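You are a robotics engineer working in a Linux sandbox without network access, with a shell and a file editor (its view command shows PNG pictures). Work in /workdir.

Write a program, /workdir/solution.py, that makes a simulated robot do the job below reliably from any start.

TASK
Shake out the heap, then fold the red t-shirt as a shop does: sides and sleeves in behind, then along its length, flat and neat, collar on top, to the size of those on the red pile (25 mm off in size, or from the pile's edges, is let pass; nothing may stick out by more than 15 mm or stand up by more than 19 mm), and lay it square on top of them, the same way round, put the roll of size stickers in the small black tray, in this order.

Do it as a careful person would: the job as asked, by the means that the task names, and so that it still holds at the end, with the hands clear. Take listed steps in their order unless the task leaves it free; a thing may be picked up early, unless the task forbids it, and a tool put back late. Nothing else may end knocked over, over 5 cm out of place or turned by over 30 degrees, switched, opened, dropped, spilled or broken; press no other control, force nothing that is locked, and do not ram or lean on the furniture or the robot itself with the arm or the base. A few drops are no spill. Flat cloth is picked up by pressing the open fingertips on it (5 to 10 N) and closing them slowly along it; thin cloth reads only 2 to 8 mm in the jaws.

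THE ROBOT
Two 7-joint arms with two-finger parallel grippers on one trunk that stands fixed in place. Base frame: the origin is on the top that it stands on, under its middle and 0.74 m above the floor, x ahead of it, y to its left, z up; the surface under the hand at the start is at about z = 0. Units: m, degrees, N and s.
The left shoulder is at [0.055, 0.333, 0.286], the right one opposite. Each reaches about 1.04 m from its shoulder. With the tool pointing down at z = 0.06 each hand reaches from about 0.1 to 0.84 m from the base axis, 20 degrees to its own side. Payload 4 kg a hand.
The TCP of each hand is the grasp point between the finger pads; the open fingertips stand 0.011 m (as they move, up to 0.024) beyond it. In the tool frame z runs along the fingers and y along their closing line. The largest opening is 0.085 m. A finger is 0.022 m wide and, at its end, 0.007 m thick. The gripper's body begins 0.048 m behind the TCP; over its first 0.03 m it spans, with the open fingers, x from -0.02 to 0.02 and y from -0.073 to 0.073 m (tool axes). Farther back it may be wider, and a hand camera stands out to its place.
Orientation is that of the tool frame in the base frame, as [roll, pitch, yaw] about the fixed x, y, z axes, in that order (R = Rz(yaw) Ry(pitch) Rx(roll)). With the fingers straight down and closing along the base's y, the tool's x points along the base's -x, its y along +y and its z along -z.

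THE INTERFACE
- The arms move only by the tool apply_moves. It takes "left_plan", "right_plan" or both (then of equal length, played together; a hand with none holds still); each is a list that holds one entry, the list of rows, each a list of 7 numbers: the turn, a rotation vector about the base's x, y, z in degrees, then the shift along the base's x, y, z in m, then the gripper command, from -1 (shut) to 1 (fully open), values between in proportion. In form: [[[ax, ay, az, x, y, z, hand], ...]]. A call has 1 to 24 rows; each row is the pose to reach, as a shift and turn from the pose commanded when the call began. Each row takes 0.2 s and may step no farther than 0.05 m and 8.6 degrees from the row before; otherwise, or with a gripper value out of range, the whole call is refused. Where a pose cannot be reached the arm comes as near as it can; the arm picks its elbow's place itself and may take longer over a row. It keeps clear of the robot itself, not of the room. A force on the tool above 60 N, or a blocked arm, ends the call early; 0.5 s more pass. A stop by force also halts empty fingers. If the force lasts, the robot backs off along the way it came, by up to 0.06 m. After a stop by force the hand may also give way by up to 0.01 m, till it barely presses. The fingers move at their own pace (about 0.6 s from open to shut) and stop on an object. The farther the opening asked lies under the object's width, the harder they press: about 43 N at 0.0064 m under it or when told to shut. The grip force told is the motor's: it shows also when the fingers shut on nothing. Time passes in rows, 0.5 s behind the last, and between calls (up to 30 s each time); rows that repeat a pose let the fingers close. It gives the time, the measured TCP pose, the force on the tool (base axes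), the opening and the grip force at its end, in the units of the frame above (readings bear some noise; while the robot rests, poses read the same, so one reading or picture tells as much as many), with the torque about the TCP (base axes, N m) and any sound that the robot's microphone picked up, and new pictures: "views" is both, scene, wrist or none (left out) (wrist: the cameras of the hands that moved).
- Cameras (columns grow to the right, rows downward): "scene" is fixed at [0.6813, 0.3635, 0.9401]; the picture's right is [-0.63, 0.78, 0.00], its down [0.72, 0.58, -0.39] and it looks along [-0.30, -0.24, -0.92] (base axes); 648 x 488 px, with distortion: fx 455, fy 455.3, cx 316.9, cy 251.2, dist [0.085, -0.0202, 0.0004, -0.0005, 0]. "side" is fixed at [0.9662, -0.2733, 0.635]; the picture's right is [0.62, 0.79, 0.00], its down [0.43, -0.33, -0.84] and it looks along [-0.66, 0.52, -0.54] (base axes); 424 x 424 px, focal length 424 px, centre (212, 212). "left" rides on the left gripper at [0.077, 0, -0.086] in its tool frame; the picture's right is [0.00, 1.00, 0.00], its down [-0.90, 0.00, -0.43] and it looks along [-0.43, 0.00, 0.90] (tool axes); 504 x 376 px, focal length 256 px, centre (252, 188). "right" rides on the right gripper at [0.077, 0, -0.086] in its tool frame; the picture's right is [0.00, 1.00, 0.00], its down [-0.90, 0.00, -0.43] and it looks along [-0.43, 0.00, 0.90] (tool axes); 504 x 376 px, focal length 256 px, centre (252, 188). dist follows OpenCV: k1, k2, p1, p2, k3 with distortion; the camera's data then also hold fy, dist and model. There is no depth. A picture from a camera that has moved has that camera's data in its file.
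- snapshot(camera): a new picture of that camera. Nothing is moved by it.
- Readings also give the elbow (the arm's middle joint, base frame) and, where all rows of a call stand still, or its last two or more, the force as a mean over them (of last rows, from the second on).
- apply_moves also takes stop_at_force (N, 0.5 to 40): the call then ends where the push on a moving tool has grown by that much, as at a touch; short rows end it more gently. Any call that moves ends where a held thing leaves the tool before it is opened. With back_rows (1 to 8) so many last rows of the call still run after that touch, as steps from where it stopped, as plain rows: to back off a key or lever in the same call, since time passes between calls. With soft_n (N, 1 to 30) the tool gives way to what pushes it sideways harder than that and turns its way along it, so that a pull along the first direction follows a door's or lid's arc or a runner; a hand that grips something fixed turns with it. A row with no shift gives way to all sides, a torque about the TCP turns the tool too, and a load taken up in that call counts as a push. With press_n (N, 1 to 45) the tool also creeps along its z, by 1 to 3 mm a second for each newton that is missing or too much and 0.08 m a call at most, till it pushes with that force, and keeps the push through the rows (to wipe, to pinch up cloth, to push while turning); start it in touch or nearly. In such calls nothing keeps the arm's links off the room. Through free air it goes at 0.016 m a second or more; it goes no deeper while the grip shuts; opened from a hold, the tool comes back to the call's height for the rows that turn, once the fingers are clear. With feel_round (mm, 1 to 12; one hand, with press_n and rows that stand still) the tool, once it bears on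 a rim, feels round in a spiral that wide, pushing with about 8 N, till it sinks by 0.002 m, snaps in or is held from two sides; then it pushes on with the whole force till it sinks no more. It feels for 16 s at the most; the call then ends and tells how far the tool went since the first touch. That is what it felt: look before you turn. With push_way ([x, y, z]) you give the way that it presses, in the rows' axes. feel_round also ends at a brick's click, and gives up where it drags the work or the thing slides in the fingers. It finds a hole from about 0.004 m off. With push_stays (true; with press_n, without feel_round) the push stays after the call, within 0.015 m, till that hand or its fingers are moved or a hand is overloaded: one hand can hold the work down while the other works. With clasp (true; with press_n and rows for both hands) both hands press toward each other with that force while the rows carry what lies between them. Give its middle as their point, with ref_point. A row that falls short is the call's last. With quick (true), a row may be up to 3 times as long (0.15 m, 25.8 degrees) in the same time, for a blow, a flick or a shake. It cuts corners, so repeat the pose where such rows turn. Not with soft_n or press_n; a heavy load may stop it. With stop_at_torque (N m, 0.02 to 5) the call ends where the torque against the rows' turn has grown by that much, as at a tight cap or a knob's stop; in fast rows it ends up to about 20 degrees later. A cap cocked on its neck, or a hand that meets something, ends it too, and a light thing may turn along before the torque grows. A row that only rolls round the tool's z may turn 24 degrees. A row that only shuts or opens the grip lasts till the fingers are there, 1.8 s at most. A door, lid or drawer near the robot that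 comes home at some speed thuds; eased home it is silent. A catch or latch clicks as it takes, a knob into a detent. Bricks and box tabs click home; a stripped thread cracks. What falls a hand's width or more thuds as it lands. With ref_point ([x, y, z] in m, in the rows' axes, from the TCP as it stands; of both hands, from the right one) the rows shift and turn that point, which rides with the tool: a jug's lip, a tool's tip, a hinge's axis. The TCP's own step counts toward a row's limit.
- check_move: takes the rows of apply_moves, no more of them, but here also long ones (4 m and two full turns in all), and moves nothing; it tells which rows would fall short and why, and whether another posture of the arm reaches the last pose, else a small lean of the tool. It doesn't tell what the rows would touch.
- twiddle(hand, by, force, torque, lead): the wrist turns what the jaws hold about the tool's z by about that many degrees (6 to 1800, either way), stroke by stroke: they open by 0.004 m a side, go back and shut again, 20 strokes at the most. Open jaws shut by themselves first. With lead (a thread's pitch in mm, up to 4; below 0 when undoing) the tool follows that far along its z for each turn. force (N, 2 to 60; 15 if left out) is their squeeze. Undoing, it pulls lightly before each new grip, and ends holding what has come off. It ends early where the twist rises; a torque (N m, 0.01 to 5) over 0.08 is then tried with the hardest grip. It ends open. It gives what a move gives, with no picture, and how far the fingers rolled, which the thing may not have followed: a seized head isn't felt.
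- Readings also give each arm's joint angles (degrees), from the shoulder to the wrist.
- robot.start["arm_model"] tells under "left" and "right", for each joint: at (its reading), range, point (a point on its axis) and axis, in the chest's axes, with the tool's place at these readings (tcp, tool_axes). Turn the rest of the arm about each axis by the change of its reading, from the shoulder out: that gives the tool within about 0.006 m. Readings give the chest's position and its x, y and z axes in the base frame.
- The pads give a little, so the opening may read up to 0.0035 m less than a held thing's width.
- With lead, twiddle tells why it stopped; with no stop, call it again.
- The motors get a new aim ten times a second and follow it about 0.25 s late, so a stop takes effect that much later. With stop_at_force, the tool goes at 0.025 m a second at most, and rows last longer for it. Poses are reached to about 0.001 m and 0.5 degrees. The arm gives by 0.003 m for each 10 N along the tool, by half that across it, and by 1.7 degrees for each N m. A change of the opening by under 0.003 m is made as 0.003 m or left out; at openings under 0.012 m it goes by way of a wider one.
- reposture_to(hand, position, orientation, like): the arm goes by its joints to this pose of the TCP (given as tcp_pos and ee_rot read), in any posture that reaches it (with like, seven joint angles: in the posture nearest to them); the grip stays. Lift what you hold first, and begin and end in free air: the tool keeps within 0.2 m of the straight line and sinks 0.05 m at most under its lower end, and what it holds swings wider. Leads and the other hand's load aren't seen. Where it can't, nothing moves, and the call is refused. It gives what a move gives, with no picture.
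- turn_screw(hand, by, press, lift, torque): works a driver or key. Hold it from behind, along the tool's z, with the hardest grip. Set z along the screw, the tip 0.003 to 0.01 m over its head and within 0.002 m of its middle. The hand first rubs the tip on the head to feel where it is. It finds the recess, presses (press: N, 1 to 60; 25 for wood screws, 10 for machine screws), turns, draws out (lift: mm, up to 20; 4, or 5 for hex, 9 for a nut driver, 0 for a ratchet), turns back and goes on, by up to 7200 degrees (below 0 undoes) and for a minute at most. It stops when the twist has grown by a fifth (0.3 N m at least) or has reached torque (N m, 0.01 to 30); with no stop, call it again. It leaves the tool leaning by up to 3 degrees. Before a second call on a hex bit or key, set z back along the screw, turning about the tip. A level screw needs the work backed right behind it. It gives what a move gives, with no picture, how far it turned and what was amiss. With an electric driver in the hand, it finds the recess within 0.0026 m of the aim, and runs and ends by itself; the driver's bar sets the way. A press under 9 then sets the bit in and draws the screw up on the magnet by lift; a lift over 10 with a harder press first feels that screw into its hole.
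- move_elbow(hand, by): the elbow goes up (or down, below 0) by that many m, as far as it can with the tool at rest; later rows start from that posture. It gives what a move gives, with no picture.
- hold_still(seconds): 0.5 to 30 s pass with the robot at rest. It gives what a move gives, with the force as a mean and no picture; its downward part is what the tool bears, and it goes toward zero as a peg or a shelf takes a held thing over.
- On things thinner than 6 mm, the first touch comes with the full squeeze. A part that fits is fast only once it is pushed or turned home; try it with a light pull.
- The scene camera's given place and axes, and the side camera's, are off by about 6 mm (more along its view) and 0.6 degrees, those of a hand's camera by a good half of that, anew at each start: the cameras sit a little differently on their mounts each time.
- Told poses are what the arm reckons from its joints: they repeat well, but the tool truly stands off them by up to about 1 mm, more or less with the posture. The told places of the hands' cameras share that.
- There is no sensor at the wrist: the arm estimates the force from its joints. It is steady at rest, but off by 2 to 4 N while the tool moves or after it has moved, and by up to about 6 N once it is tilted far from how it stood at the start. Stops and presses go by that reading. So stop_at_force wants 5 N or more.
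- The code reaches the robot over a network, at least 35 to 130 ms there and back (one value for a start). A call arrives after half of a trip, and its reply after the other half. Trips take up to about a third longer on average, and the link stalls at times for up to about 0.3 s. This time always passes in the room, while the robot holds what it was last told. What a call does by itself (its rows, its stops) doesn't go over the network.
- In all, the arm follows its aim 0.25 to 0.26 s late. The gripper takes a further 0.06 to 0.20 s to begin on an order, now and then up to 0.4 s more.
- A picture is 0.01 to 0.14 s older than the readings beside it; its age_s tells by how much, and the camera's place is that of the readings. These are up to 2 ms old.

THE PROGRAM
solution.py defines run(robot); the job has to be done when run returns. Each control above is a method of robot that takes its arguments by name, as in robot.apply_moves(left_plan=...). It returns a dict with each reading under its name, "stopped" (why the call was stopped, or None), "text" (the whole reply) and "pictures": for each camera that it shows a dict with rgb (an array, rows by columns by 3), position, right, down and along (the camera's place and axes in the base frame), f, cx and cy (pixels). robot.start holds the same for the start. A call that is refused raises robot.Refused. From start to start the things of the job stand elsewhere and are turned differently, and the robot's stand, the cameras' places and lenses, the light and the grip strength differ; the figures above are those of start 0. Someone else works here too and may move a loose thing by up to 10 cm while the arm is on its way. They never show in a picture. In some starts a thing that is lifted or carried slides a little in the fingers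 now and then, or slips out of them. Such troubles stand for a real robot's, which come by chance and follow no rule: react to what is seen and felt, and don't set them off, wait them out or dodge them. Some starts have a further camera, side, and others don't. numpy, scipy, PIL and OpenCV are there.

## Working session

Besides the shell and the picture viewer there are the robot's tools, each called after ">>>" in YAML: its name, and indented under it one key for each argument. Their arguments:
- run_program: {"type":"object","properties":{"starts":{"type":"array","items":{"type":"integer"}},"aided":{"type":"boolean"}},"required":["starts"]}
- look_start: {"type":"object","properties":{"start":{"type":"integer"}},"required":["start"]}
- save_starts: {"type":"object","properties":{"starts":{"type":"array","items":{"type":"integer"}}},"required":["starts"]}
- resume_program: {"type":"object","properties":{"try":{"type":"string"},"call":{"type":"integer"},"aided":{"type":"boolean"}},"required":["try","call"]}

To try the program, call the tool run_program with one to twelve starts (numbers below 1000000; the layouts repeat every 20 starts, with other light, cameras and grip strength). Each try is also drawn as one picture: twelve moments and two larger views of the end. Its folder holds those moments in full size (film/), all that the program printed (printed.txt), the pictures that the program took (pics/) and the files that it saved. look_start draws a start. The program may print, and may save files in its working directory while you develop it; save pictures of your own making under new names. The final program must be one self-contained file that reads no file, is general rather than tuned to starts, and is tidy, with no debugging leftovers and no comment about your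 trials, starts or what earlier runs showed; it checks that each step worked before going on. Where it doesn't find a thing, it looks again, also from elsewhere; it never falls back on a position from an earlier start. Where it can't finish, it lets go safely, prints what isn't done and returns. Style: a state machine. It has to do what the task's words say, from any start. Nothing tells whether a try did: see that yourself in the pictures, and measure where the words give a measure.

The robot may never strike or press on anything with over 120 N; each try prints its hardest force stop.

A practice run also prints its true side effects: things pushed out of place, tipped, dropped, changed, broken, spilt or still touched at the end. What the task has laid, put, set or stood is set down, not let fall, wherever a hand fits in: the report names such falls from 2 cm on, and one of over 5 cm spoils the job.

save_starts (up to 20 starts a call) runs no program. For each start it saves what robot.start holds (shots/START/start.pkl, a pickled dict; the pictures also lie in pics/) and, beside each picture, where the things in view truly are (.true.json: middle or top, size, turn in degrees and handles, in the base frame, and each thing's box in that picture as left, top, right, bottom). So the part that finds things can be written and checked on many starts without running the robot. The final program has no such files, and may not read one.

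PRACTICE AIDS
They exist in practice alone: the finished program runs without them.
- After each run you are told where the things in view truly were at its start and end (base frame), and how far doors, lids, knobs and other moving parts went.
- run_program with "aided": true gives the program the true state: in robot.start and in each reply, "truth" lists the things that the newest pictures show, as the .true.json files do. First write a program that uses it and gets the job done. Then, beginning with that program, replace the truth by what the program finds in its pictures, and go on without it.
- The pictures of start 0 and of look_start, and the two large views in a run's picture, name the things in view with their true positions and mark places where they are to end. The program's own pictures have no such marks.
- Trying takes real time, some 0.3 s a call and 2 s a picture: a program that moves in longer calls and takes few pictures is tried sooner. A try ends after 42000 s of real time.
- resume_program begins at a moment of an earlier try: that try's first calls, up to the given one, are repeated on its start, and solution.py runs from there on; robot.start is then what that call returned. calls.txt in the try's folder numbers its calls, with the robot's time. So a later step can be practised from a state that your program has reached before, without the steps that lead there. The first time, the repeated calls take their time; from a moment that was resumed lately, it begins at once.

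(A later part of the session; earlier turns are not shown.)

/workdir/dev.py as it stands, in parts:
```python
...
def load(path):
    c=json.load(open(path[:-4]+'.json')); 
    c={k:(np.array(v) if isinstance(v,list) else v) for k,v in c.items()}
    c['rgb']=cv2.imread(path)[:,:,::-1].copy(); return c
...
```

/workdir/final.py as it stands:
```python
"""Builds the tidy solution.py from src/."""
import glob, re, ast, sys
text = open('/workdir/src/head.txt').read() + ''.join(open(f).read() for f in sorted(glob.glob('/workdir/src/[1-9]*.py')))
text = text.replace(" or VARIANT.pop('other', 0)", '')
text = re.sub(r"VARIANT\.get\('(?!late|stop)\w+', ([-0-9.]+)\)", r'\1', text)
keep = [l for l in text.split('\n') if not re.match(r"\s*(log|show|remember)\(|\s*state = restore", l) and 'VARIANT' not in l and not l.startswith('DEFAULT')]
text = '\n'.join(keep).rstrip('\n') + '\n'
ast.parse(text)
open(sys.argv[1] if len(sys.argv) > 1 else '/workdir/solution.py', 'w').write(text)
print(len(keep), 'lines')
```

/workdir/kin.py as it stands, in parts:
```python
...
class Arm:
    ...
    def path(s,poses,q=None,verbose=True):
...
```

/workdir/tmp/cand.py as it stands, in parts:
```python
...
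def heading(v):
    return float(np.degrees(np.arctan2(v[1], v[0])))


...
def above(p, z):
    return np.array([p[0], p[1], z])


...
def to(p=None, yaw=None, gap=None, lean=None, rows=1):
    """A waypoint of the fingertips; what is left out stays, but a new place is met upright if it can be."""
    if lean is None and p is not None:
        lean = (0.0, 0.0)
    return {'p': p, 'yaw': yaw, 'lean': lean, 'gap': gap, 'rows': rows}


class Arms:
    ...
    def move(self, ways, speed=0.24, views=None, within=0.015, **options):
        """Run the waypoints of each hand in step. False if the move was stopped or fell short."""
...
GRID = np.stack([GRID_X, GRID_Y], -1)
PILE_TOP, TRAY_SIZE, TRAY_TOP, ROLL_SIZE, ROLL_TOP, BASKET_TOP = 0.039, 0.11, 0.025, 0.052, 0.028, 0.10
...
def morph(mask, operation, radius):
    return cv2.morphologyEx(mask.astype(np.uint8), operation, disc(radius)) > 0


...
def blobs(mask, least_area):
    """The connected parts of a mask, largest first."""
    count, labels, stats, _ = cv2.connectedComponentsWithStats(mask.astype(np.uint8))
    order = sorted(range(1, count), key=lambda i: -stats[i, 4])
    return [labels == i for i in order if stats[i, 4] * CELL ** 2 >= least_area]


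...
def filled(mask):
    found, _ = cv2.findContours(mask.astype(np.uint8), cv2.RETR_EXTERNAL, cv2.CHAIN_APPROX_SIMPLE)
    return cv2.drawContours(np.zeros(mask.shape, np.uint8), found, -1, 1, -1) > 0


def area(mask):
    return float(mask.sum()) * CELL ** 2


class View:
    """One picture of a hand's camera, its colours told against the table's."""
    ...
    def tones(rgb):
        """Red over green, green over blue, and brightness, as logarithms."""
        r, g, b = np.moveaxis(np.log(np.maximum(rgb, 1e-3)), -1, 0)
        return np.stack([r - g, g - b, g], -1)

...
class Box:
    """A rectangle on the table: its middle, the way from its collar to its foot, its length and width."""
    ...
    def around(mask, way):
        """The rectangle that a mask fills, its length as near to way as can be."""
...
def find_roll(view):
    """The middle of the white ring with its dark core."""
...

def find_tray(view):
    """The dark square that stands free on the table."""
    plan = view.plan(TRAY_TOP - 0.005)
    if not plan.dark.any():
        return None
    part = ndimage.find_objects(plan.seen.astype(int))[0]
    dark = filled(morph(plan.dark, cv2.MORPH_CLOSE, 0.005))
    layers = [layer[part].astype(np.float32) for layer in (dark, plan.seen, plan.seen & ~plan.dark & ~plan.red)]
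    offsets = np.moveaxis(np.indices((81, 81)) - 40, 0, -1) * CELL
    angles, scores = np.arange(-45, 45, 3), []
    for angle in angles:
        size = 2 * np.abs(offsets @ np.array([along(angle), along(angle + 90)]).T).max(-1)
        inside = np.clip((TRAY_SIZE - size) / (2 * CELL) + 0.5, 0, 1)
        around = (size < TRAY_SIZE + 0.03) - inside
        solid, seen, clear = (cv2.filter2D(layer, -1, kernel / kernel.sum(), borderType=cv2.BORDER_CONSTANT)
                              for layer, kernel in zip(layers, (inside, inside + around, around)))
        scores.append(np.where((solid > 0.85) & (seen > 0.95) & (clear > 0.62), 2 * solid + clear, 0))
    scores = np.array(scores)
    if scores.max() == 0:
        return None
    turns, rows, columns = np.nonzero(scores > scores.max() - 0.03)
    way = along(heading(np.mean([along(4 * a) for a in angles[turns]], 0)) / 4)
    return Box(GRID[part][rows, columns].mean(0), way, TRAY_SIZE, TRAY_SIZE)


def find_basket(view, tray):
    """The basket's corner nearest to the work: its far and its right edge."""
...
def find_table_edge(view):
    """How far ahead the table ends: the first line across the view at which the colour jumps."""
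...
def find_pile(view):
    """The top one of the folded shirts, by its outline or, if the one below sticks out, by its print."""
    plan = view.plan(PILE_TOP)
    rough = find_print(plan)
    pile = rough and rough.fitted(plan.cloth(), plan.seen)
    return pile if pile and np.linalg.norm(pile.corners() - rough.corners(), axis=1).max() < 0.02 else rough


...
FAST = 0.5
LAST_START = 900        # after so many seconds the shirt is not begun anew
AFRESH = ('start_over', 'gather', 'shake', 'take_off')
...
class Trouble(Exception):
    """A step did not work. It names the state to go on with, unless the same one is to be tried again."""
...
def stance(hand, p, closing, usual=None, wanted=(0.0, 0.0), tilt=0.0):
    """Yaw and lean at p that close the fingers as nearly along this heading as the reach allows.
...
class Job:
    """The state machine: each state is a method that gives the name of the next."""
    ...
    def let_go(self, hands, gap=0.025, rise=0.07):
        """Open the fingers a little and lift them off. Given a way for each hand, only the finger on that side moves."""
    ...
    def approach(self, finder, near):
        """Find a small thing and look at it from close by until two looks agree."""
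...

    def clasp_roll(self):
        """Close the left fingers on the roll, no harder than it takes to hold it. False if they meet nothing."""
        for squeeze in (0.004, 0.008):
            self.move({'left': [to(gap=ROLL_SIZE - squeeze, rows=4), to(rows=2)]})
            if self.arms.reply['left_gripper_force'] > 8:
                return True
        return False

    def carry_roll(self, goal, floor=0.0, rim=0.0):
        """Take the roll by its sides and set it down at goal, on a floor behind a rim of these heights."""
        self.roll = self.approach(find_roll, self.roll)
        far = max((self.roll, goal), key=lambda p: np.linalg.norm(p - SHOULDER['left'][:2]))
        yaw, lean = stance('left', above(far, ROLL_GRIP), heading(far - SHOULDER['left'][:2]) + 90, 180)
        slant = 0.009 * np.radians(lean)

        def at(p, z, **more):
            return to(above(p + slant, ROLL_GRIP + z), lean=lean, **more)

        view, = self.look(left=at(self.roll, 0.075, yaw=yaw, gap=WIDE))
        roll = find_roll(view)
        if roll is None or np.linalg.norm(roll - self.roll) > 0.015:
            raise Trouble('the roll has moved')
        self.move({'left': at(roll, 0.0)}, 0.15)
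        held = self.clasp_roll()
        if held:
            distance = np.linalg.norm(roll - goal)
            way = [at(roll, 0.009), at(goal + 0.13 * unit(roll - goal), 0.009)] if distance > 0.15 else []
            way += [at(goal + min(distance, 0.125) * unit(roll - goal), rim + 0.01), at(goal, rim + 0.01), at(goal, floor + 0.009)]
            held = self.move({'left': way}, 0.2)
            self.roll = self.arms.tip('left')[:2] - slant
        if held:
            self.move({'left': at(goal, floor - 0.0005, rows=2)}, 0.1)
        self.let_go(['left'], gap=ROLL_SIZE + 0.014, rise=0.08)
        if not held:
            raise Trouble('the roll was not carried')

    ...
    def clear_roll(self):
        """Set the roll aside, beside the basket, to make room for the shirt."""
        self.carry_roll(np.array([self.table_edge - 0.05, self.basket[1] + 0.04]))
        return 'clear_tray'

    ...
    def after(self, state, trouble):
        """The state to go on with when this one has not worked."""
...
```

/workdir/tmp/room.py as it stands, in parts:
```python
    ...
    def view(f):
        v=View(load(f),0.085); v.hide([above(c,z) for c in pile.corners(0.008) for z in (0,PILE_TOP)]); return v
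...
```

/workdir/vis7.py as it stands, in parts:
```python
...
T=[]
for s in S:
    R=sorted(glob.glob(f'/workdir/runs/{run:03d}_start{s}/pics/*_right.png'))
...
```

```bash
cd /workdir; python - <<'E'
import re
p='src/30_things.py'; s=open(p).read()
s=s.replace('''def find_tray(view):''','''def find_upright_roll(view):
    """The white band with blue dots that a roll shows when it stands on its rim. The box's way is the roll's axis."""
    plan = view.plan(0.8 * ROLL_SIZE)
    pale = filled(morph(plan.seen & (plan.colour[..., 2] > 1.3), cv2.MORPH_CLOSE, 0.005))
    dots = plan.seen & (View.tones(plan.colour)[..., 1] < -0.4)
    for band in blobs(pale, 0.0008):
        if area(band) < 0.003 and area(band & dots) > 0.1 * area(band):
            return Box.around(band, np.linalg.eigh(np.cov(GRID[band].T))[1][:, 0])
    return None


def find_any_roll(view):
    roll = find_roll(view)
    return find_upright_roll(view) if roll is None else roll


def find_tray(view):''',1)
open(p,'w').write(s)
p='src/55_small.py'; s=open(p).read()
s=s.replace('''    def clasp_roll(self):''','''    def see_roll(self):
        """Find the roll. If it has come to stand on its rim, nudge it over toward where there is room."""
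        for _ in range(3):
            roll = self.approach(find_any_roll, self.roll)
            if not isinstance(roll, Box):
                self.roll = roll
                return
            in_tray = np.linalg.norm(roll.middle - self.tray) < TRAY_SIZE / 2

            def room(way):
                spot = roll.middle + 0.04 * way
                to_tray = np.linalg.norm(spot - self.tray)
                return -to_tray if in_tray else min(to_tray - 0.07, self.table_edge - spot[0], np.linalg.norm(spot - self.basket))

            way = max((roll.way, -roll.way), key=room)
            begin, end = (above(roll.middle + on * way, 0.7 * ROLL_SIZE) for on in (-0.04, 0.008))
            yaw, lean = stance('left', begin, heading(way))
            self.move({'left': to(above(begin, 0.12), yaw, 0.0, lean)}, FAST)
            self.move({'left': to(begin, lean=lean)}, 0.15)
            self.move({'left': [to(end, lean=lean, rows=8), to(rows=2), to(above(end, 0.12), lean=lean, rows=3)]})
            self.roll = roll.middle + 0.04 * way
        raise Trouble('the roll stands on its rim')

    def clasp_roll(self):''',1)
s=s.replace('''        self.roll = self.approach(find_roll, self.roll)
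        far =''','''        self.see_roll()
        far =''',1)
s=s.replace('''        self.roll = self.approach(find_roll, self.roll)
''','''        self.see_roll()
''',1)
s=s.replace("held = self.move({'left': way}, 0.2)","held = self.move({'left': way}, 0.14)",1)
open(p,'w').write(s)
E
grep -n "find_roll\|see_roll" src/*.py; python final.py tmp/cand.py; cat > tmp/t1.py <<'E'
import sys,glob,warnings; warnings.simplefilter('ignore'); sys.path[:0]=['/workdir','/workdir/tmp']
import numpy as np, cand as P
from dev import load
from multiprocessing import Pool
def f(n):
    v=P.View(load(n),0.085); b=P.find_upright_roll(v)
    if b is None: return
    return n[14:],P.find_roll(v) is not None,b.middle.round(3).tolist(),round(P.heading(b.way)),round(b.length,3),round(b.width,3),round(v.origin[2],2)
F=sorted(glob.glob('/workdir/runs/026_start1[45][4-6]/pics/*_left.png'))+sorted(glob.glob('/workdir/runs/02[56]_start*/pics/00[056]_left.png'))
with Pool(4) as p:
    for r in p.map(f,F):
        if r: print(r)
print(len(F))
E
time python tmp/t1.py
```

```text
src/30_things.py:3:def find_roll(view):
src/30_things.py:36:    roll = find_roll(view)
src/55_small.py:13:    def see_roll(self):
src/55_small.py:47:        self.see_roll()
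src/55_small.py:56:        roll = find_roll(view)
src/55_small.py:122:        self.see_roll()
1624 lines
('026_start144/pics/005_left.png', True, [0.279, 0.484], -172, np.float64(0.018), np.float64(0.08), np.float64(0.62))
('026_start144/pics/019_left.png', False, [0.287, 0.499], -174, np.float64(0.025), np.float64(0.082), np.float64(0.33))
('026_start144/pics/073_left.png', True, [0.311, 0.451], -80, np.float64(0.024), np.float64(0.079), np.float64(0.52))
('026_start144/pics/128_left.png', False, [0.286, 0.502], 180, np.float64(0.025), np.float64(0.077), np.float64(0.55))
('026_start144/pics/187_left.png', False, [0.283, 0.5], -180, np.float64(0.022), np.float64(0.083), np.float64(0.33))
('026_start144/pics/195_left.png', True, [0.283, 0.507], 180, np.float64(0.022), np.float64(0.072), np.float64(0.33))
('026_start145/pics/000_left.png', True, [0.443, 0.807], 170, np.float64(0.039), np.float64(0.086), np.float64(0.41))
('026_start145/pics/005_left.png', True, [0.389, 0.82], -178, np.float64(0.025), np.float64(0.117), np.float64(0.62))
('026_start145/pics/006_left.png', True, [0.376, 0.791], -165, np.float64(0.051), np.float64(0.108), np.float64(0.56))
('026_start145/pics/027_left.png', False, [0.435, 0.803], -180, np.float64(0.052), np.float64(0.079), np.float64(0.33))
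('026_start145/pics/178_left.png', False, [0.392, 0.804], -170, np.float64(0.027), np.float64(0.097), np.float64(0.33))
('026_start145/pics/187_left.png', True, [0.401, 0.807], -180, np.float64(0.029), np.float64(0.096), np.float64(0.33))
('026_start146/pics/000_left.png', True, [0.388, 0.602], 175, np.float64(0.022), np.float64(0.108), np.float64(0.46))
('026_start146/pics/006_left.png', True, [0.366, 0.624], 180, np.float64(0.045), np.float64(0.085), np.float64(0.56))
('026_start146/pics/018_left.png', False, [0.658, 0.362], 135, np.float64(0.033), np.float64(0.052), np.float64(0.33))
('026_start146/pics/020_left.png', False, [0.658, 0.361], 139, np.float64(0.032), np.float64(0.055), np.float64(0.5))
('026_start146/pics/021_left.png', False, [0.661, 0.364], 139, np.float64(0.034), np.float64(0.055), np.float64(0.5))
('026_start146/pics/022_left.png', False, [0.657, 0.36], 140, np.float64(0.039), np.float64(0.06), np.float64(0.55))
('026_start146/pics/024_left.png', False, [0.658, 0.362], 135, np.float64(0.033), np.float64(0.052), np.float64(0.33))
('026_start146/pics/025_left.png', False, [0.658, 0.361], 135, np.float64(0.033), np.float64(0.054), np.float64(0.5))
('026_start146/pics/026_left.png', False, [0.661, 0.363], 139, np.float64(0.035), np.float64(0.056), np.float64(0.5))
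('026_start146/pics/028_left.png', False, [0.657, 0.36], 140, np.float64(0.039), np.float64(0.061), np.float64(0.55))
('026_start146/pics/029_left.png', False, [0.658, 0.362], 135, np.float64(0.033), np.float64(0.052), np.float64(0.33))
('026_start146/pics/030_left.png', False, [0.658, 0.361], 135, np.float64(0.033), np.float64(0.054), np.float64(0.5))
('026_start146/pics/033_left.png', False, [0.662, 0.363], 137, np.float64(0.035), np.float64(0.055), np.float64(0.5))
('026_start146/pics/035_left.png', False, [0.657, 0.36], 140, np.float64(0.039), np.float64(0.061), np.float64(0.55))
('026_start154/pics/005_left.png', True, [0.287, 0.493], -177, np.float64(0.021), np.float64(0.094), np.float64(0.62))
('026_start154/pics/006_left.png', True, [0.285, 0.519], -174, np.float64(0.02), np.float64(0.075), np.float64(0.56))
('026_start154/pics/018_left.png', False, [0.291, 0.508], -178, np.float64(0.017), np.float64(0.116), np.float64(0.33))
('026_start154/pics/073_left.png', True, [0.301, 0.449], -90, np.float64(0.025), np.float64(0.049), np.float64(0.52))
('026_start154/pics/127_left.png', False, [0.293, 0.494], 180, np.float64(0.023), np.float64(0.07), np.float64(0.55))
('026_start154/pics/186_left.png', False, [0.289, 0.507], -174, np.float64(0.015), np.float64(0.102), np.float64(0.33))
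('025_start120/pics/000_left.png', True, [0.396, 0.622], -175, np.float64(0.02), np.float64(0.085), np.float64(0.37))
('025_start120/pics/005_left.png', True, [0.386, 0.602], -174, np.float64(0.018), np.float64(0.101), np.float64(0.62))
('025_start120/pics/006_left.png', True, [0.383, 0.596], -178, np.float64(0.023), np.float64(0.111), np.float64(0.56))
('025_start121/pics/000_left.png', False, [0.389, 0.705], -175, np.float64(0.029), np.float64(0.122), np.float64(0.4))
('025_start121/pics/005_left.png', True, [0.389, 0.737], -175, np.float64(0.017), np.float64(0.079), np.float64(0.62))
('025_start121/pics/006_left.png', True, [0.377, 0.69], -163, np.float64(0.05), np.float64(0.101), np.float64(0.56))
('025_start122/pics/006_left.png', True, [0.411, 0.709], -180, np.float64(0.04), np.float64(0.08), np.float64(0.56))
('025_start127/pics/000_left.png', True, [0.383, 0.713], -170, np.float64(0.035), np.float64(0.127), np.float64(0.43))
('025_start127/pics/005_left.png', True, [0.388, 0.725], -177, np.float64(0.021), np.float64(0.092), np.float64(0.62))
('025_start127/pics/006_left.png', True, [0.382, 0.683], -163, np.float64(0.049), np.float64(0.082), np.float64(0.56))
('025_start128/pics/000_left.png', True, [0.392, 0.596], 172, np.float64(0.021), np.float64(0.101), np.float64(0.39))
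('025_start128/pics/006_left.png', True, [0.411, 0.624], -170, np.float64(0.031), np.float64(0.069), np.float64(0.56))
('025_start131/pics/000_left.png', True, [0.341, 0.548], 176, np.float64(0.019), np.float64(0.085), np.float64(0.39))
('025_start131/pics/005_left.png', True, [0.368, 0.57], 180, np.float64(0.023), np.float64(0.062), np.float64(0.62))
('025_start131/pics/006_left.png', True, [0.324, 0.571], -177, np.float64(0.021), np.float64(0.076), np.float64(0.56))
('025_start133/pics/006_left.png', True, [0.369, 0.6], -180, np.float64(0.045), np.float64(0.107), np.float64(0.56))
('025_start134/pics/005_left.png', True, [0.333, 0.515], 171, np.float64(0.039), np.float64(0.069), np.float64(0.62))
('025_start135/pics/005_left.png', True, [0.383, 0.567], 171, np.float64(0.045), np.float64(0.069), np.float64(0.62))
('025_start135/pics/006_left.png', True, [0.378, 0.569], -180, np.float64(0.033), np.float64(0.04), np.float64(0.56))
('025_start136/pics/006_left.png', True, [0.372, 0.617], 174, np.float64(0.044), np.float64(0.095), np.float64(0.56))
('025_start137/pics/006_left.png', True, [0.418, 0.714], -171, np.float64(0.041), np.float64(0.071), np.float64(0.56))
('026_start127/pics/000_left.png', True, [0.383, 0.713], -170, np.float64(0.035), np.float64(0.127), np.float64(0.43))
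('026_start127/pics/005_left.png', True, [0.388, 0.721], -177, np.float64(0.021), np.float64(0.097), np.float64(0.62))
('026_start127/pics/006_left.png', True, [0.382, 0.682], -163, np.float64(0.048), np.float64(0.084), np.float64(0.56))
('026_start133/pics/006_left.png', True, [0.37, 0.599], -180, np.float64(0.047), np.float64(0.105), np.float64(0.56))
('026_start143/pics/000_left.png', True, [0.389, 0.624], -177, np.float64(0.019), np.float64(0.085), np.float64(0.44))
('026_start143/pics/005_left.png', True, [0.442, 0.625], 180, np.float64(0.038), np.float64(0.058), np.float64(0.62))
('026_start143/pics/006_left.png', True, [0.429, 0.614], 180, np.float64(0.06), np.float64(0.065), np.float64(0.56))
('026_start144/pics/005_left.png', True, [0.279, 0.484], -172, np.float64(0.018), np.float64(0.08), np.float64(0.62))
('026_start145/pics/000_left.png', True, [0.443, 0.807], 170, np.float64(0.039), np.float64(0.086), np.float64(0.41))
('026_start145/pics/005_left.png', True, [0.389, 0.82], -178, np.float64(0.025), np.float64(0.117), np.float64(0.62))
('026_start145/pics/006_left.png', True, [0.376, 0.791], -165, np.float64(0.051), np.float64(0.108), np.float64(0.56))
('026_start146/pics/000_left.png', True, [0.388, 0.602], 175, np.float64(0.022), np.float64(0.108), np.float64(0.46))
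('026_start146/pics/006_left.png', True, [0.366, 0.624], 180, np.float64(0.045), np.float64(0.085), np.float64(0.56))
('026_start149/pics/000_left.png', False, [0.391, 0.707], 180, np.float64(0.034), np.float64(0.122), np.float64(0.37))
('026_start149/pics/005_left.png', True, [0.386, 0.735], -175, np.float64(0.017), np.float64(0.082), np.float64(0.62))
('026_start150/pics/000_left.png', True, [0.396, 0.597], 180, np.float64(0.03), np.float64(0.092), np.float64(0.38))
('026_start150/pics/006_left.png', True, [0.375, 0.604], 180, np.float64(0.043), np.float64(0.09), np.float64(0.56))
('026_start152/pics/005_left.png', True, [0.281, 0.629], -180, np.float64(0.015), np.float64(0.086), np.float64(0.62))
('026_start154/pics/005_left.png', True, [0.287, 0.493], -177, np.float64(0.021), np.float64(0.094), np.float64(0.62))
('026_start154/pics/006_left.png', True, [0.285, 0.519], -174, np.float64(0.02), np.float64(0.075), np.float64(0.56))
('026_start158/pics/006_left.png', True, [0.33, 0.619], -180, np.float64(0.052), np.float64(0.06), np.float64(0.56))
161
real	0m7.269s
user	0m12.853s
sys	0m0.957s
```

```bash
cd /workdir; python - <<'E'
p='src/30_things.py'; s=open(p).read()
old=s[s.index("    pale = filled("):s.index("    for band in blobs(pale")]
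s=s.replace(old,'''    warm, yellow, _ = np.moveaxis(View.tones(plan.colour), -1, 0)
    pale = filled(morph(plan.seen & (plan.colour[..., 2] > 1.3) & (warm < 0.05), cv2.MORPH_CLOSE, 0.005))
    dots = (warm < -0.22) & (yellow < -0.38)
''')
open(p,'w').write(s)
E
python final.py tmp/cand.py; sed -i "s#02\[56\]_start\*/pics/00\[056\]_left.png#02[56]_start*/pics/0[012]?_left.png#" tmp/t1.py; time python tmp/t1.py
cat > tmp/probe_tail.py <<'E'


def run(robot):
    """Probe: the roll slips, is laid flat and carried on."""
    job = Job(robot)
    job.table_edge, job.basket, job.tray, job.roll = TE, np.array(BK), np.array(TR), np.array([0.653, 0.359])
    job.pile = Box(np.array(PM), np.array(PW), 0.355, 0.278)
    job.let_go(['left'], gap=ROLL_SIZE + 0.014, rise=0.08)
    state = 'clear_roll'
    while state == 'clear_roll':
        try:
            state = job.clear_roll()
        except Trouble as trouble:
            state = job.after(state, trouble)
        print(state, job.roll, job.arms.reply['clock'])
    job.see_roll()
    print(job.roll)
E
python - <<'E'
import sys; sys.path[:0]=['/workdir','/workdir/tmp']
import numpy as np, cand as P
from dev import load
l=P.View(load('/workdir/runs/026_start146/pics/006_left.png'),0.085); r=P.View(load('/workdir/runs/026_start146/pics/006_right.png'),0.085)
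t=P.find_tray(l); p=P.find_pile(r)
s=f"\nTE, BK, TR, PM, PW = {P.find_table_edge(l)}, {P.find_basket(l,t).tolist()}, {t.middle.tolist()}, {p.middle.tolist()}, {p.way.tolist()}\n"
print(s)
open('/workdir/solution.py','w').write(open('/workdir/tmp/cand.py').read()+s+open('/workdir/tmp/probe_tail.py').read())
E
```

```text
1625 lines
('026_start146/pics/018_left.png', False, [0.658, 0.362], 135, np.float64(0.033), np.float64(0.052), np.float64(0.33))
('026_start146/pics/020_left.png', False, [0.658, 0.361], 139, np.float64(0.032), np.float64(0.055), np.float64(0.5))
('026_start146/pics/021_left.png', False, [0.661, 0.364], 139, np.float64(0.034), np.float64(0.055), np.float64(0.5))
('026_start146/pics/022_left.png', False, [0.657, 0.36], 140, np.float64(0.039), np.float64(0.06), np.float64(0.55))
('026_start146/pics/024_left.png', False, [0.658, 0.362], 135, np.float64(0.033), np.float64(0.052), np.float64(0.33))
('026_start146/pics/025_left.png', False, [0.658, 0.361], 135, np.float64(0.033), np.float64(0.054), np.float64(0.5))
('026_start146/pics/026_left.png', False, [0.661, 0.363], 139, np.float64(0.035), np.float64(0.056), np.float64(0.5))
('026_start146/pics/028_left.png', False, [0.657, 0.36], 140, np.float64(0.039), np.float64(0.061), np.float64(0.55))
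('026_start146/pics/029_left.png', False, [0.658, 0.362], 135, np.float64(0.033), np.float64(0.052), np.float64(0.33))
('026_start146/pics/030_left.png', False, [0.658, 0.361], 135, np.float64(0.033), np.float64(0.054), np.float64(0.5))
('026_start146/pics/033_left.png', False, [0.662, 0.363], 137, np.float64(0.035), np.float64(0.055), np.float64(0.5))
('026_start146/pics/035_left.png', False, [0.657, 0.36], 140, np.float64(0.039), np.float64(0.061), np.float64(0.55))
('026_start146/pics/018_left.png', False, [0.658, 0.362], 135, np.float64(0.033), np.float64(0.052), np.float64(0.33))
('026_start146/pics/020_left.png', False, [0.658, 0.361], 139, np.float64(0.032), np.float64(0.055), np.float64(0.5))
('026_start146/pics/021_left.png', False, [0.661, 0.364], 139, np.float64(0.034), np.float64(0.055), np.float64(0.5))
('026_start146/pics/022_left.png', False, [0.657, 0.36], 140, np.float64(0.039), np.float64(0.06), np.float64(0.55))
('026_start146/pics/024_left.png', False, [0.658, 0.362], 135, np.float64(0.033), np.float64(0.052), np.float64(0.33))
('026_start146/pics/025_left.png', False, [0.658, 0.361], 135, np.float64(0.033), np.float64(0.054), np.float64(0.5))
('026_start146/pics/026_left.png', False, [0.661, 0.363], 139, np.float64(0.035), np.float64(0.056), np.float64(0.5))
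('026_start146/pics/028_left.png', False, [0.657, 0.36], 140, np.float64(0.039), np.float64(0.061), np.float64(0.55))
('026_start146/pics/029_left.png', False, [0.658, 0.362], 135, np.float64(0.033), np.float64(0.052), np.float64(0.33))
296

TE, BK, TR, PM, PW = 0.775, [0.51, 0.509999999999971], [0.48950000000000005, 0.367499999999974], [0.47429142728023765, -0.40726062746091246], [0.9854279280393677, -0.1700934996995436]

real	0m8.372s
user	0m14.269s
sys	0m2.062s
```

>>> resume_program:
  try: "026_start146"
  call: 11

```text
start 146: the program ran to its end; ended at 58 s after 13 calls; force stops 0; side effects: none; picture: runs/027_start146/film.png
truly, at the start (base frame, m): red t-shirt middle [0.506, -0.035, 0.041], its own corners (two of the hem, then the upper outer ends) [[0.601, -0.022, 0.009], [0.498, -0.057, 0.001], [0.592, 0.072, 0.008], [0.581, -0.099, 0.001]], the middle of its top edge [0.4, -0.001, 0.004], 12% lying open; roll of size stickers middle [0.659, 0.32, 0.014], turned 102.0 degrees; band tray top [0.494, 0.361, 0.004], turned 59.0 degrees; small black tray middle [0.494, 0.361, 0.013], turned 59.0 degrees; pink face towel middle [0.41, 0.616, 0.033], its own corners [[0.42, 0.584, 0.007], [0.365, 0.708, 0.027], [0.468, 0.6, 0.007], [0.384, 0.518, 0.043]], 18% lying open; towel basket middle [0.395, 0.62, 0.05], turned 90.0 degrees
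truly, at the end (base frame, m): red t-shirt middle [0.506, -0.035, 0.041], its own corners (two of the hem, then the upper outer ends) [[0.601, -0.022, 0.009], [0.498, -0.057, 0.001], [0.592, 0.072, 0.008], [0.581, -0.099, 0.001]], the middle of its top edge [0.4, -0.001, 0.004], 12% lying open; roll of size stickers middle [0.722, 0.549, 0.014], turned 123.0 degrees; band tray top [0.494, 0.361, 0.004], turned 59.0 degrees; pink face towel middle [0.41, 0.616, 0.033], its own corners [[0.42, 0.584, 0.007], [0.365, 0.708, 0.027], [0.468, 0.6, 0.007], [0.384, 0.518, 0.043]], 18% lying open; towel basket middle [0.395, 0.62, 0.05], turned 90.0 degrees; small black tray middle [0.494, 0.361, 0.013], turned 59.0 degrees
clear_tray [0.72420736 0.55021379] 56.4
[0.72625 0.55125]
```

```bash
cd /workdir; cat runs/027_start146/calls.txt; ls runs/027_start146/pics/*png; python - <<'E'
import cv2,numpy as np,glob
F=sorted(glob.glob('runs/027_start146/pics/*_left.png'))
ims=[]
for f in F:
    im=cv2.imread(f); cv2.putText(im,f.split('/')[-1],(5,15),0,0.5,(0,255,0),1); ims.append(im)
ims=ims[-8:]
ims+=[ims[0]*0]*(-len(ims)%4)
cv2.imwrite('tmp/a.png',np.vstack([np.hstack(ims[i:i+4]) for i in range(0,len(ims),4)]))
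E
```

```text
1 7.9 s reposture_to
2 15.8 s reposture_to
3 16.9 s apply_moves
4 19.9 s apply_moves
5 21.2 s reposture_to
6 24.2 s reposture_to
7 26.9 s apply_moves
8 28.4 s apply_moves
9 29.6 s apply_moves
10 32.2 s apply_moves
11 33.5 s apply_moves
12 36.0 s apply_moves
13 37.5 s apply_moves
14 39.1 s apply_moves
15 40.3 s apply_moves
16 43.5 s apply_moves
17 45.0 s apply_moves
18 46.5 s apply_moves
19 47.7 s apply_moves
20 49.7 s apply_moves
21 52.7 s apply_moves
22 53.7 s apply_moves
23 56.4 s apply_moves
24 58.0 s apply_moves
runs/027_start146/pics/019_left.png
runs/027_start146/pics/025_left.png
runs/027_start146/pics/026_left.png
runs/027_start146/pics/034_left.png
```

View /workdir/tmp/a.png

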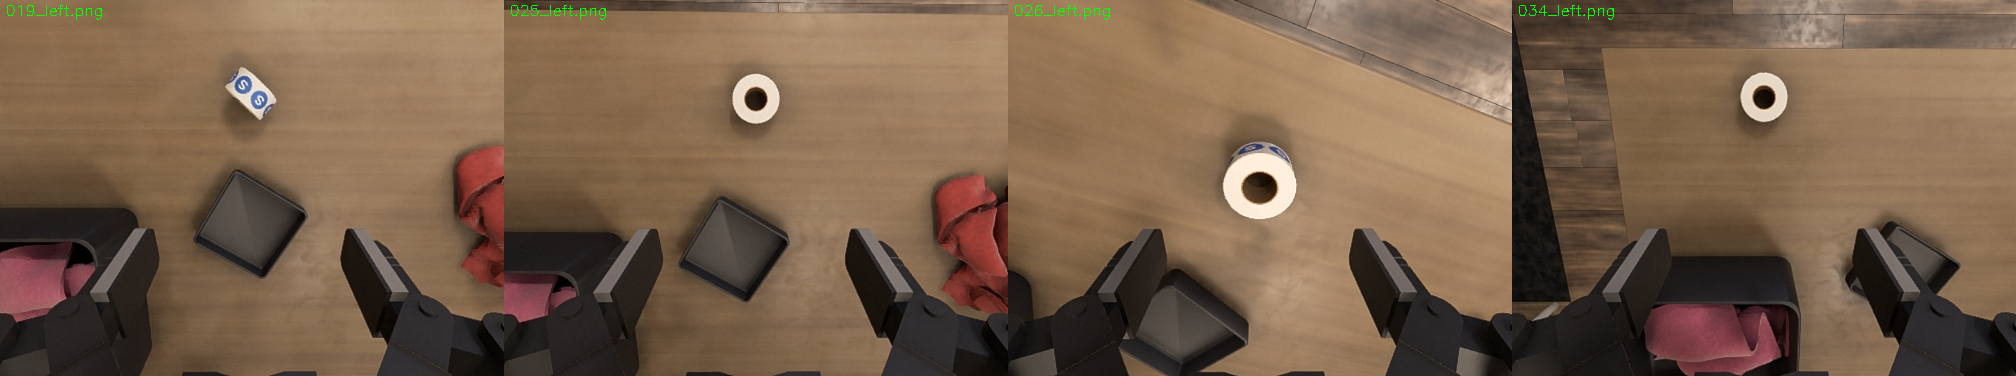

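```bash
cd /workdir; python final.py; nproc; for r in 023 025 026; do echo $r; for d in runs/${r}_start*; do echo "$(basename $d) first $(stat -c %y $d/pics/000_left.png | cut -c12-19) last $(stat -c %y $(ls $d/pics/*png | tail -1) | cut -c12-19) film $(stat -c %y $d/film.png | cut -c12-19) $(tail -1 $d/calls.txt)"; done; done; sed -i 's/^for s in S:/for s in [s for s in S if len(glob.glob(f"\/workdir\/runs\/{run:03d}_start{s}\/pics\/*_right.png"))>8]:/' vis7.py; python vis7.py 26
```

```text
1625 lines
2
023
023_start100 first 00:00:00 last 00:00:00 film 00:00:00 270 606.3 s apply_moves
023_start103 first 00:00:00 last 00:00:00 film 00:00:00 149 388.3 s apply_moves
023_start104 first 00:00:00 last 00:00:00 film 00:00:00 163 448.3 s apply_moves
023_start105 first 00:00:00 last 00:00:00 film 00:00:00 356 904.4 s apply_moves
023_start106 first 00:00:00 last 00:00:00 film 00:00:00 267 760.6 s apply_moves
023_start109 first 00:00:00 last 00:00:00 film 00:00:00 173 438.6 s apply_moves
023_start110 first 00:00:00 last 00:00:00 film 00:00:00 154 389.8 s apply_moves
023_start111 first 00:00:00 last 00:00:00 film 00:00:00 246 641.1 s apply_moves
023_start112 first 00:00:00 last 00:00:00 film 00:00:00 231 630.8 s apply_moves
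023_start114 first 00:00:00 last 00:00:00 film 00:00:00 22 59.8 s apply_moves
023_start116 first 00:00:00 last 00:00:00 film 00:00:00 230 641.9 s apply_moves
023_start118 first 00:00:00 last 00:00:00 film 00:00:00 151 405.0 s apply_moves
025
025_start120 first 00:00:00 last 00:00:00 film 00:00:00 171 459.1 s apply_moves
025_start121 first 00:00:00 last 00:00:00 film 00:00:00 150 374.8 s apply_moves
025_start122 first 00:00:00 last 00:00:00 film 00:00:00 341 856.7 s apply_moves
025_start127 first 00:00:00 last 00:00:00 film 00:00:00 170 426.3 s apply_moves
025_start128 first 00:00:00 last 00:00:00 film 00:00:00 145 381.0 s apply_moves
025_start131 first 00:00:00 last 00:00:00 film 00:00:00 173 434.2 s apply_moves
025_start133 first 00:00:00 last 00:00:00 film 00:00:00 320 843.0 s apply_moves
025_start134 first 00:00:00 last 00:00:00 film 00:00:00 199 542.3 s apply_moves
025_start135 first 00:00:00 last 00:00:00 film 00:00:00 145 388.1 s apply_moves
025_start136 first 00:00:00 last 00:00:00 film 00:00:00 152 417.1 s apply_moves
025_start137 first 00:00:00 last 00:00:00 film 00:00:00 149 375.2 s apply_moves
025_start139 first 00:00:00 last 00:00:00 film 00:00:00 143 375.2 s apply_moves
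026
026_start127 first 00:00:00 last 00:00:00 film 00:00:00 159 415.1 s apply_moves
026_start133 first 00:00:00 last 00:00:00 film 00:00:00 146 381.4 s apply_moves
026_start142 first 00:00:00 last 00:00:00 film 00:00:00 187 492.1 s apply_moves
026_start143 first 00:00:00 last 00:00:00 film 00:00:00 147 389.2 s apply_moves
026_start144 first 00:00:00 last 00:00:00 film 00:00:00 158 411.2 s apply_moves
026_start145 first 00:00:00 last 00:00:00 film 00:00:00 151 379.8 s apply_moves
026_start146 first 00:00:00 last 00:00:00 film 00:00:00 26 65.2 s apply_moves
026_start149 first 00:00:00 last 00:00:00 film 00:00:00 159 406.6 s apply_moves
026_start150 first 00:00:00 last 00:00:00 film 00:00:00 145 375.6 s apply_moves
026_start152 first 00:00:00 last 00:00:00 film 00:00:00 465 1248.5 s apply_moves
026_start154 first 00:00:00 last 00:00:00 film 00:00:00 158 415.2 s apply_moves
026_start158 first 00:00:00 last 00:00:00 film 00:00:00 170 437.6 s apply_moves
127 pile 0.354x0.277 stack 0.354x0.289 beyond collar/foot/sides mm [7. 0. 9. 9.] print off mm [-11.  16.] turn 1.2 ink 0.0201 spill 0.0000
133 pile 0.351x0.275 stack 0.344x0.281 beyond collar/foot/sides mm [ 3. -6. 10.  3.] print off mm [-1. -3.] turn 2.6 ink 0.0197 spill 0.0000
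142 pile 0.348x0.273 stack 0.342x0.279 beyond collar/foot/sides mm [ 3. -4. -3. 11.] print off mm [-10.  29.] turn 3.2 ink 0.0189 spill 0.0000
143 pile 0.346x0.271 stack 0.345x0.277 beyond collar/foot/sides mm [2. 3. 3. 7.] print off mm [-8. 13.] turn 1.0 ink 0.0184 spill 0.0000
144 pile 0.344x0.270 stack 0.340x0.275 beyond collar/foot/sides mm [ 7. -4.  3.  9.] print off mm [-9. 14.] turn 1.1 ink 0.0184 spill 0.0000
145 pile 0.352x0.275 stack 0.352x0.279 beyond collar/foot/sides mm [ 6. -0.  2.  7.] print off mm [-12.  17.] turn -2.8 ink 0.0212 spill 0.0000
149 pile 0.350x0.273 stack 0.356x0.285 beyond collar/foot/sides mm [ 8.  3. 17.  2.] print off mm [-14.  -1.] turn 0.0 ink 0.0191 spill 0.0000
150 pile 0.346x0.272 stack 0.341x0.284 beyond collar/foot/sides mm [ 0. -3. 10. 12.] print off mm [-1. 20.] turn 3.1 ink 0.0197 spill 0.0000
152 pile 0.349x0.272 stack 0.368x0.281 beyond collar/foot/sides mm [-2. 35.  3. 22.] print off mm [-20.  31.] turn 7.8 ink 0.0180 spill 0.0188
154 pile 0.349x0.273 stack 0.354x0.268 beyond collar/foot/sides mm [10. -0.  9. -3.] print off mm [-11.  17.] turn 4.0 ink 0.0190 spill 0.0000
158 pile 0.351x0.274 stack 0.351x0.283 beyond collar/foot/sides mm [11. -6.  4.  8.] print off mm [-16.   0.] turn -4.8 ink 0.0193 spill 0.0000
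```

View /workdir/tmp/a.png

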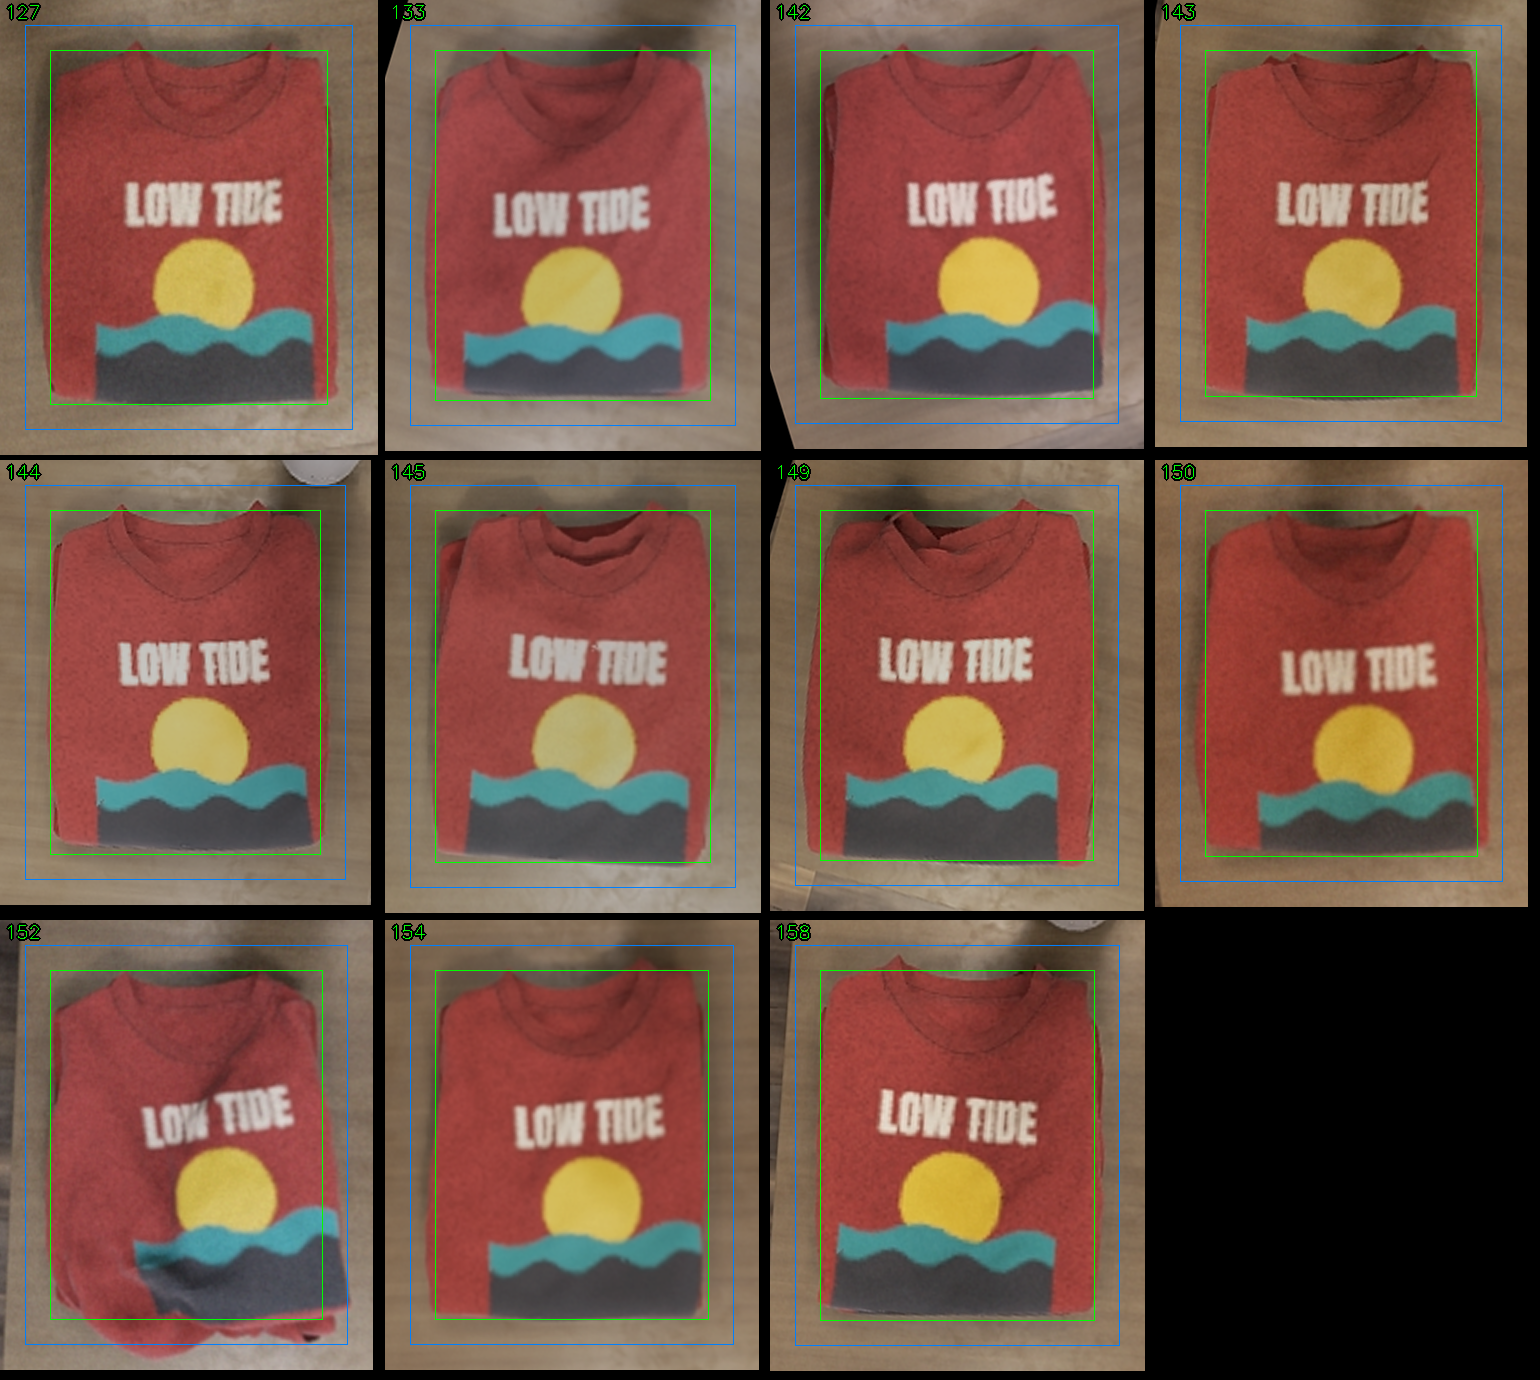

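```bash
cd /workdir; grep -n "LAST_START =" src/*.py; sed -i 's/^LAST_START = 900 /LAST_START = 800 /' src/50_job.py; python final.py; python lint.py solution.py; diff tmp/solution_026.py solution.py; cp solution.py tmp/solution_028.py; cp solution.py tmp/cand.py; cp -r src tmp/src_028; cd tmp; timeout 100 python ../mock2.py 14:none 2>&1 | tail -5
```

```text
src/50_job.py:6:LAST_START = 900        # after so many seconds the shirt is not begun anew
1625 lines
unused def run
437a438,454
> def find_upright_roll(view):
>     """The white band with blue dots that a roll shows when it stands on its rim. The box's way is the roll's axis."""
>     plan = view.plan(0.8 * ROLL_SIZE)
>     warm, yellow, _ = np.moveaxis(View.tones(plan.colour), -1, 0)
>     pale = filled(morph(plan.seen & (plan.colour[..., 2] > 1.3) & (warm < 0.05), cv2.MORPH_CLOSE, 0.005))
>     dots = (warm < -0.22) & (yellow < -0.38)
>     for band in blobs(pale, 0.0008):
>         if area(band) < 0.003 and area(band & dots) > 0.1 * area(band):
>             return Box.around(band, np.linalg.eigh(np.cov(GRID[band].T))[1][:, 0])
>     return None
> 
> 
> def find_any_roll(view):
>     roll = find_roll(view)
>     return find_upright_roll(view) if roll is None else roll
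> 
> 
665c682
< LAST_START = 900        # after so many seconds the shirt is not begun anew
---
> LAST_START = 800        # after so many seconds the shirt is not begun anew
920a938,960
>     def see_roll(self):
>         """Find the roll. If it has come to stand on its rim, nudge it over toward where there is room."""
>         for _ in range(3):
>             roll = self.approach(find_any_roll, self.roll)
>             if not isinstance(roll, Box):
>                 self.roll = roll
>                 return
>             in_tray = np.linalg.norm(roll.middle - self.tray) < TRAY_SIZE / 2
> 
>             def room(way):
>                 spot = roll.middle + 0.04 * way
>                 to_tray = np.linalg.norm(spot - self.tray)
>                 return -to_tray if in_tray else min(to_tray - 0.07, self.table_edge - spot[0], np.linalg.norm(spot - self.basket))
> 
>             way = max((roll.way, -roll.way), key=room)
>             begin, end = (above(roll.middle + on * way, 0.7 * ROLL_SIZE) for on in (-0.04, 0.008))
>             yaw, lean = stance('left', begin, heading(way))
>             self.move({'left': to(above(begin, 0.12), yaw, 0.0, lean)}, FAST)
>             self.move({'left': to(begin, lean=lean)}, 0.15)
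>             self.move({'left': [to(end, lean=lean, rows=8), to(rows=2), to(above(end, 0.12), lean=lean, rows=3)]})
>             self.roll = roll.middle + 0.04 * way
>         raise Trouble('the roll stands on its rim')
> 
931c971
<         self.roll = self.approach(find_roll, self.roll)
---
>         self.see_roll()
949c989
<             held = self.move({'left': way}, 0.2)
---
>             held = self.move({'left': way}, 0.14)
1003c1043
<         self.roll = self.approach(find_roll, self.roll)
---
>         self.see_roll()
call 96 right short [0.    1.897] [ 107.  -21.   32.  120.   23.   68. -173.] [ 0.23 -0.12  0.32]
Done.
14:none 340 gather shake spread take_s turn_o fold_n fold_f fold_l stack flatte inspec return stow_r check_ leave (np.float64(0.04), 47, 49)
```

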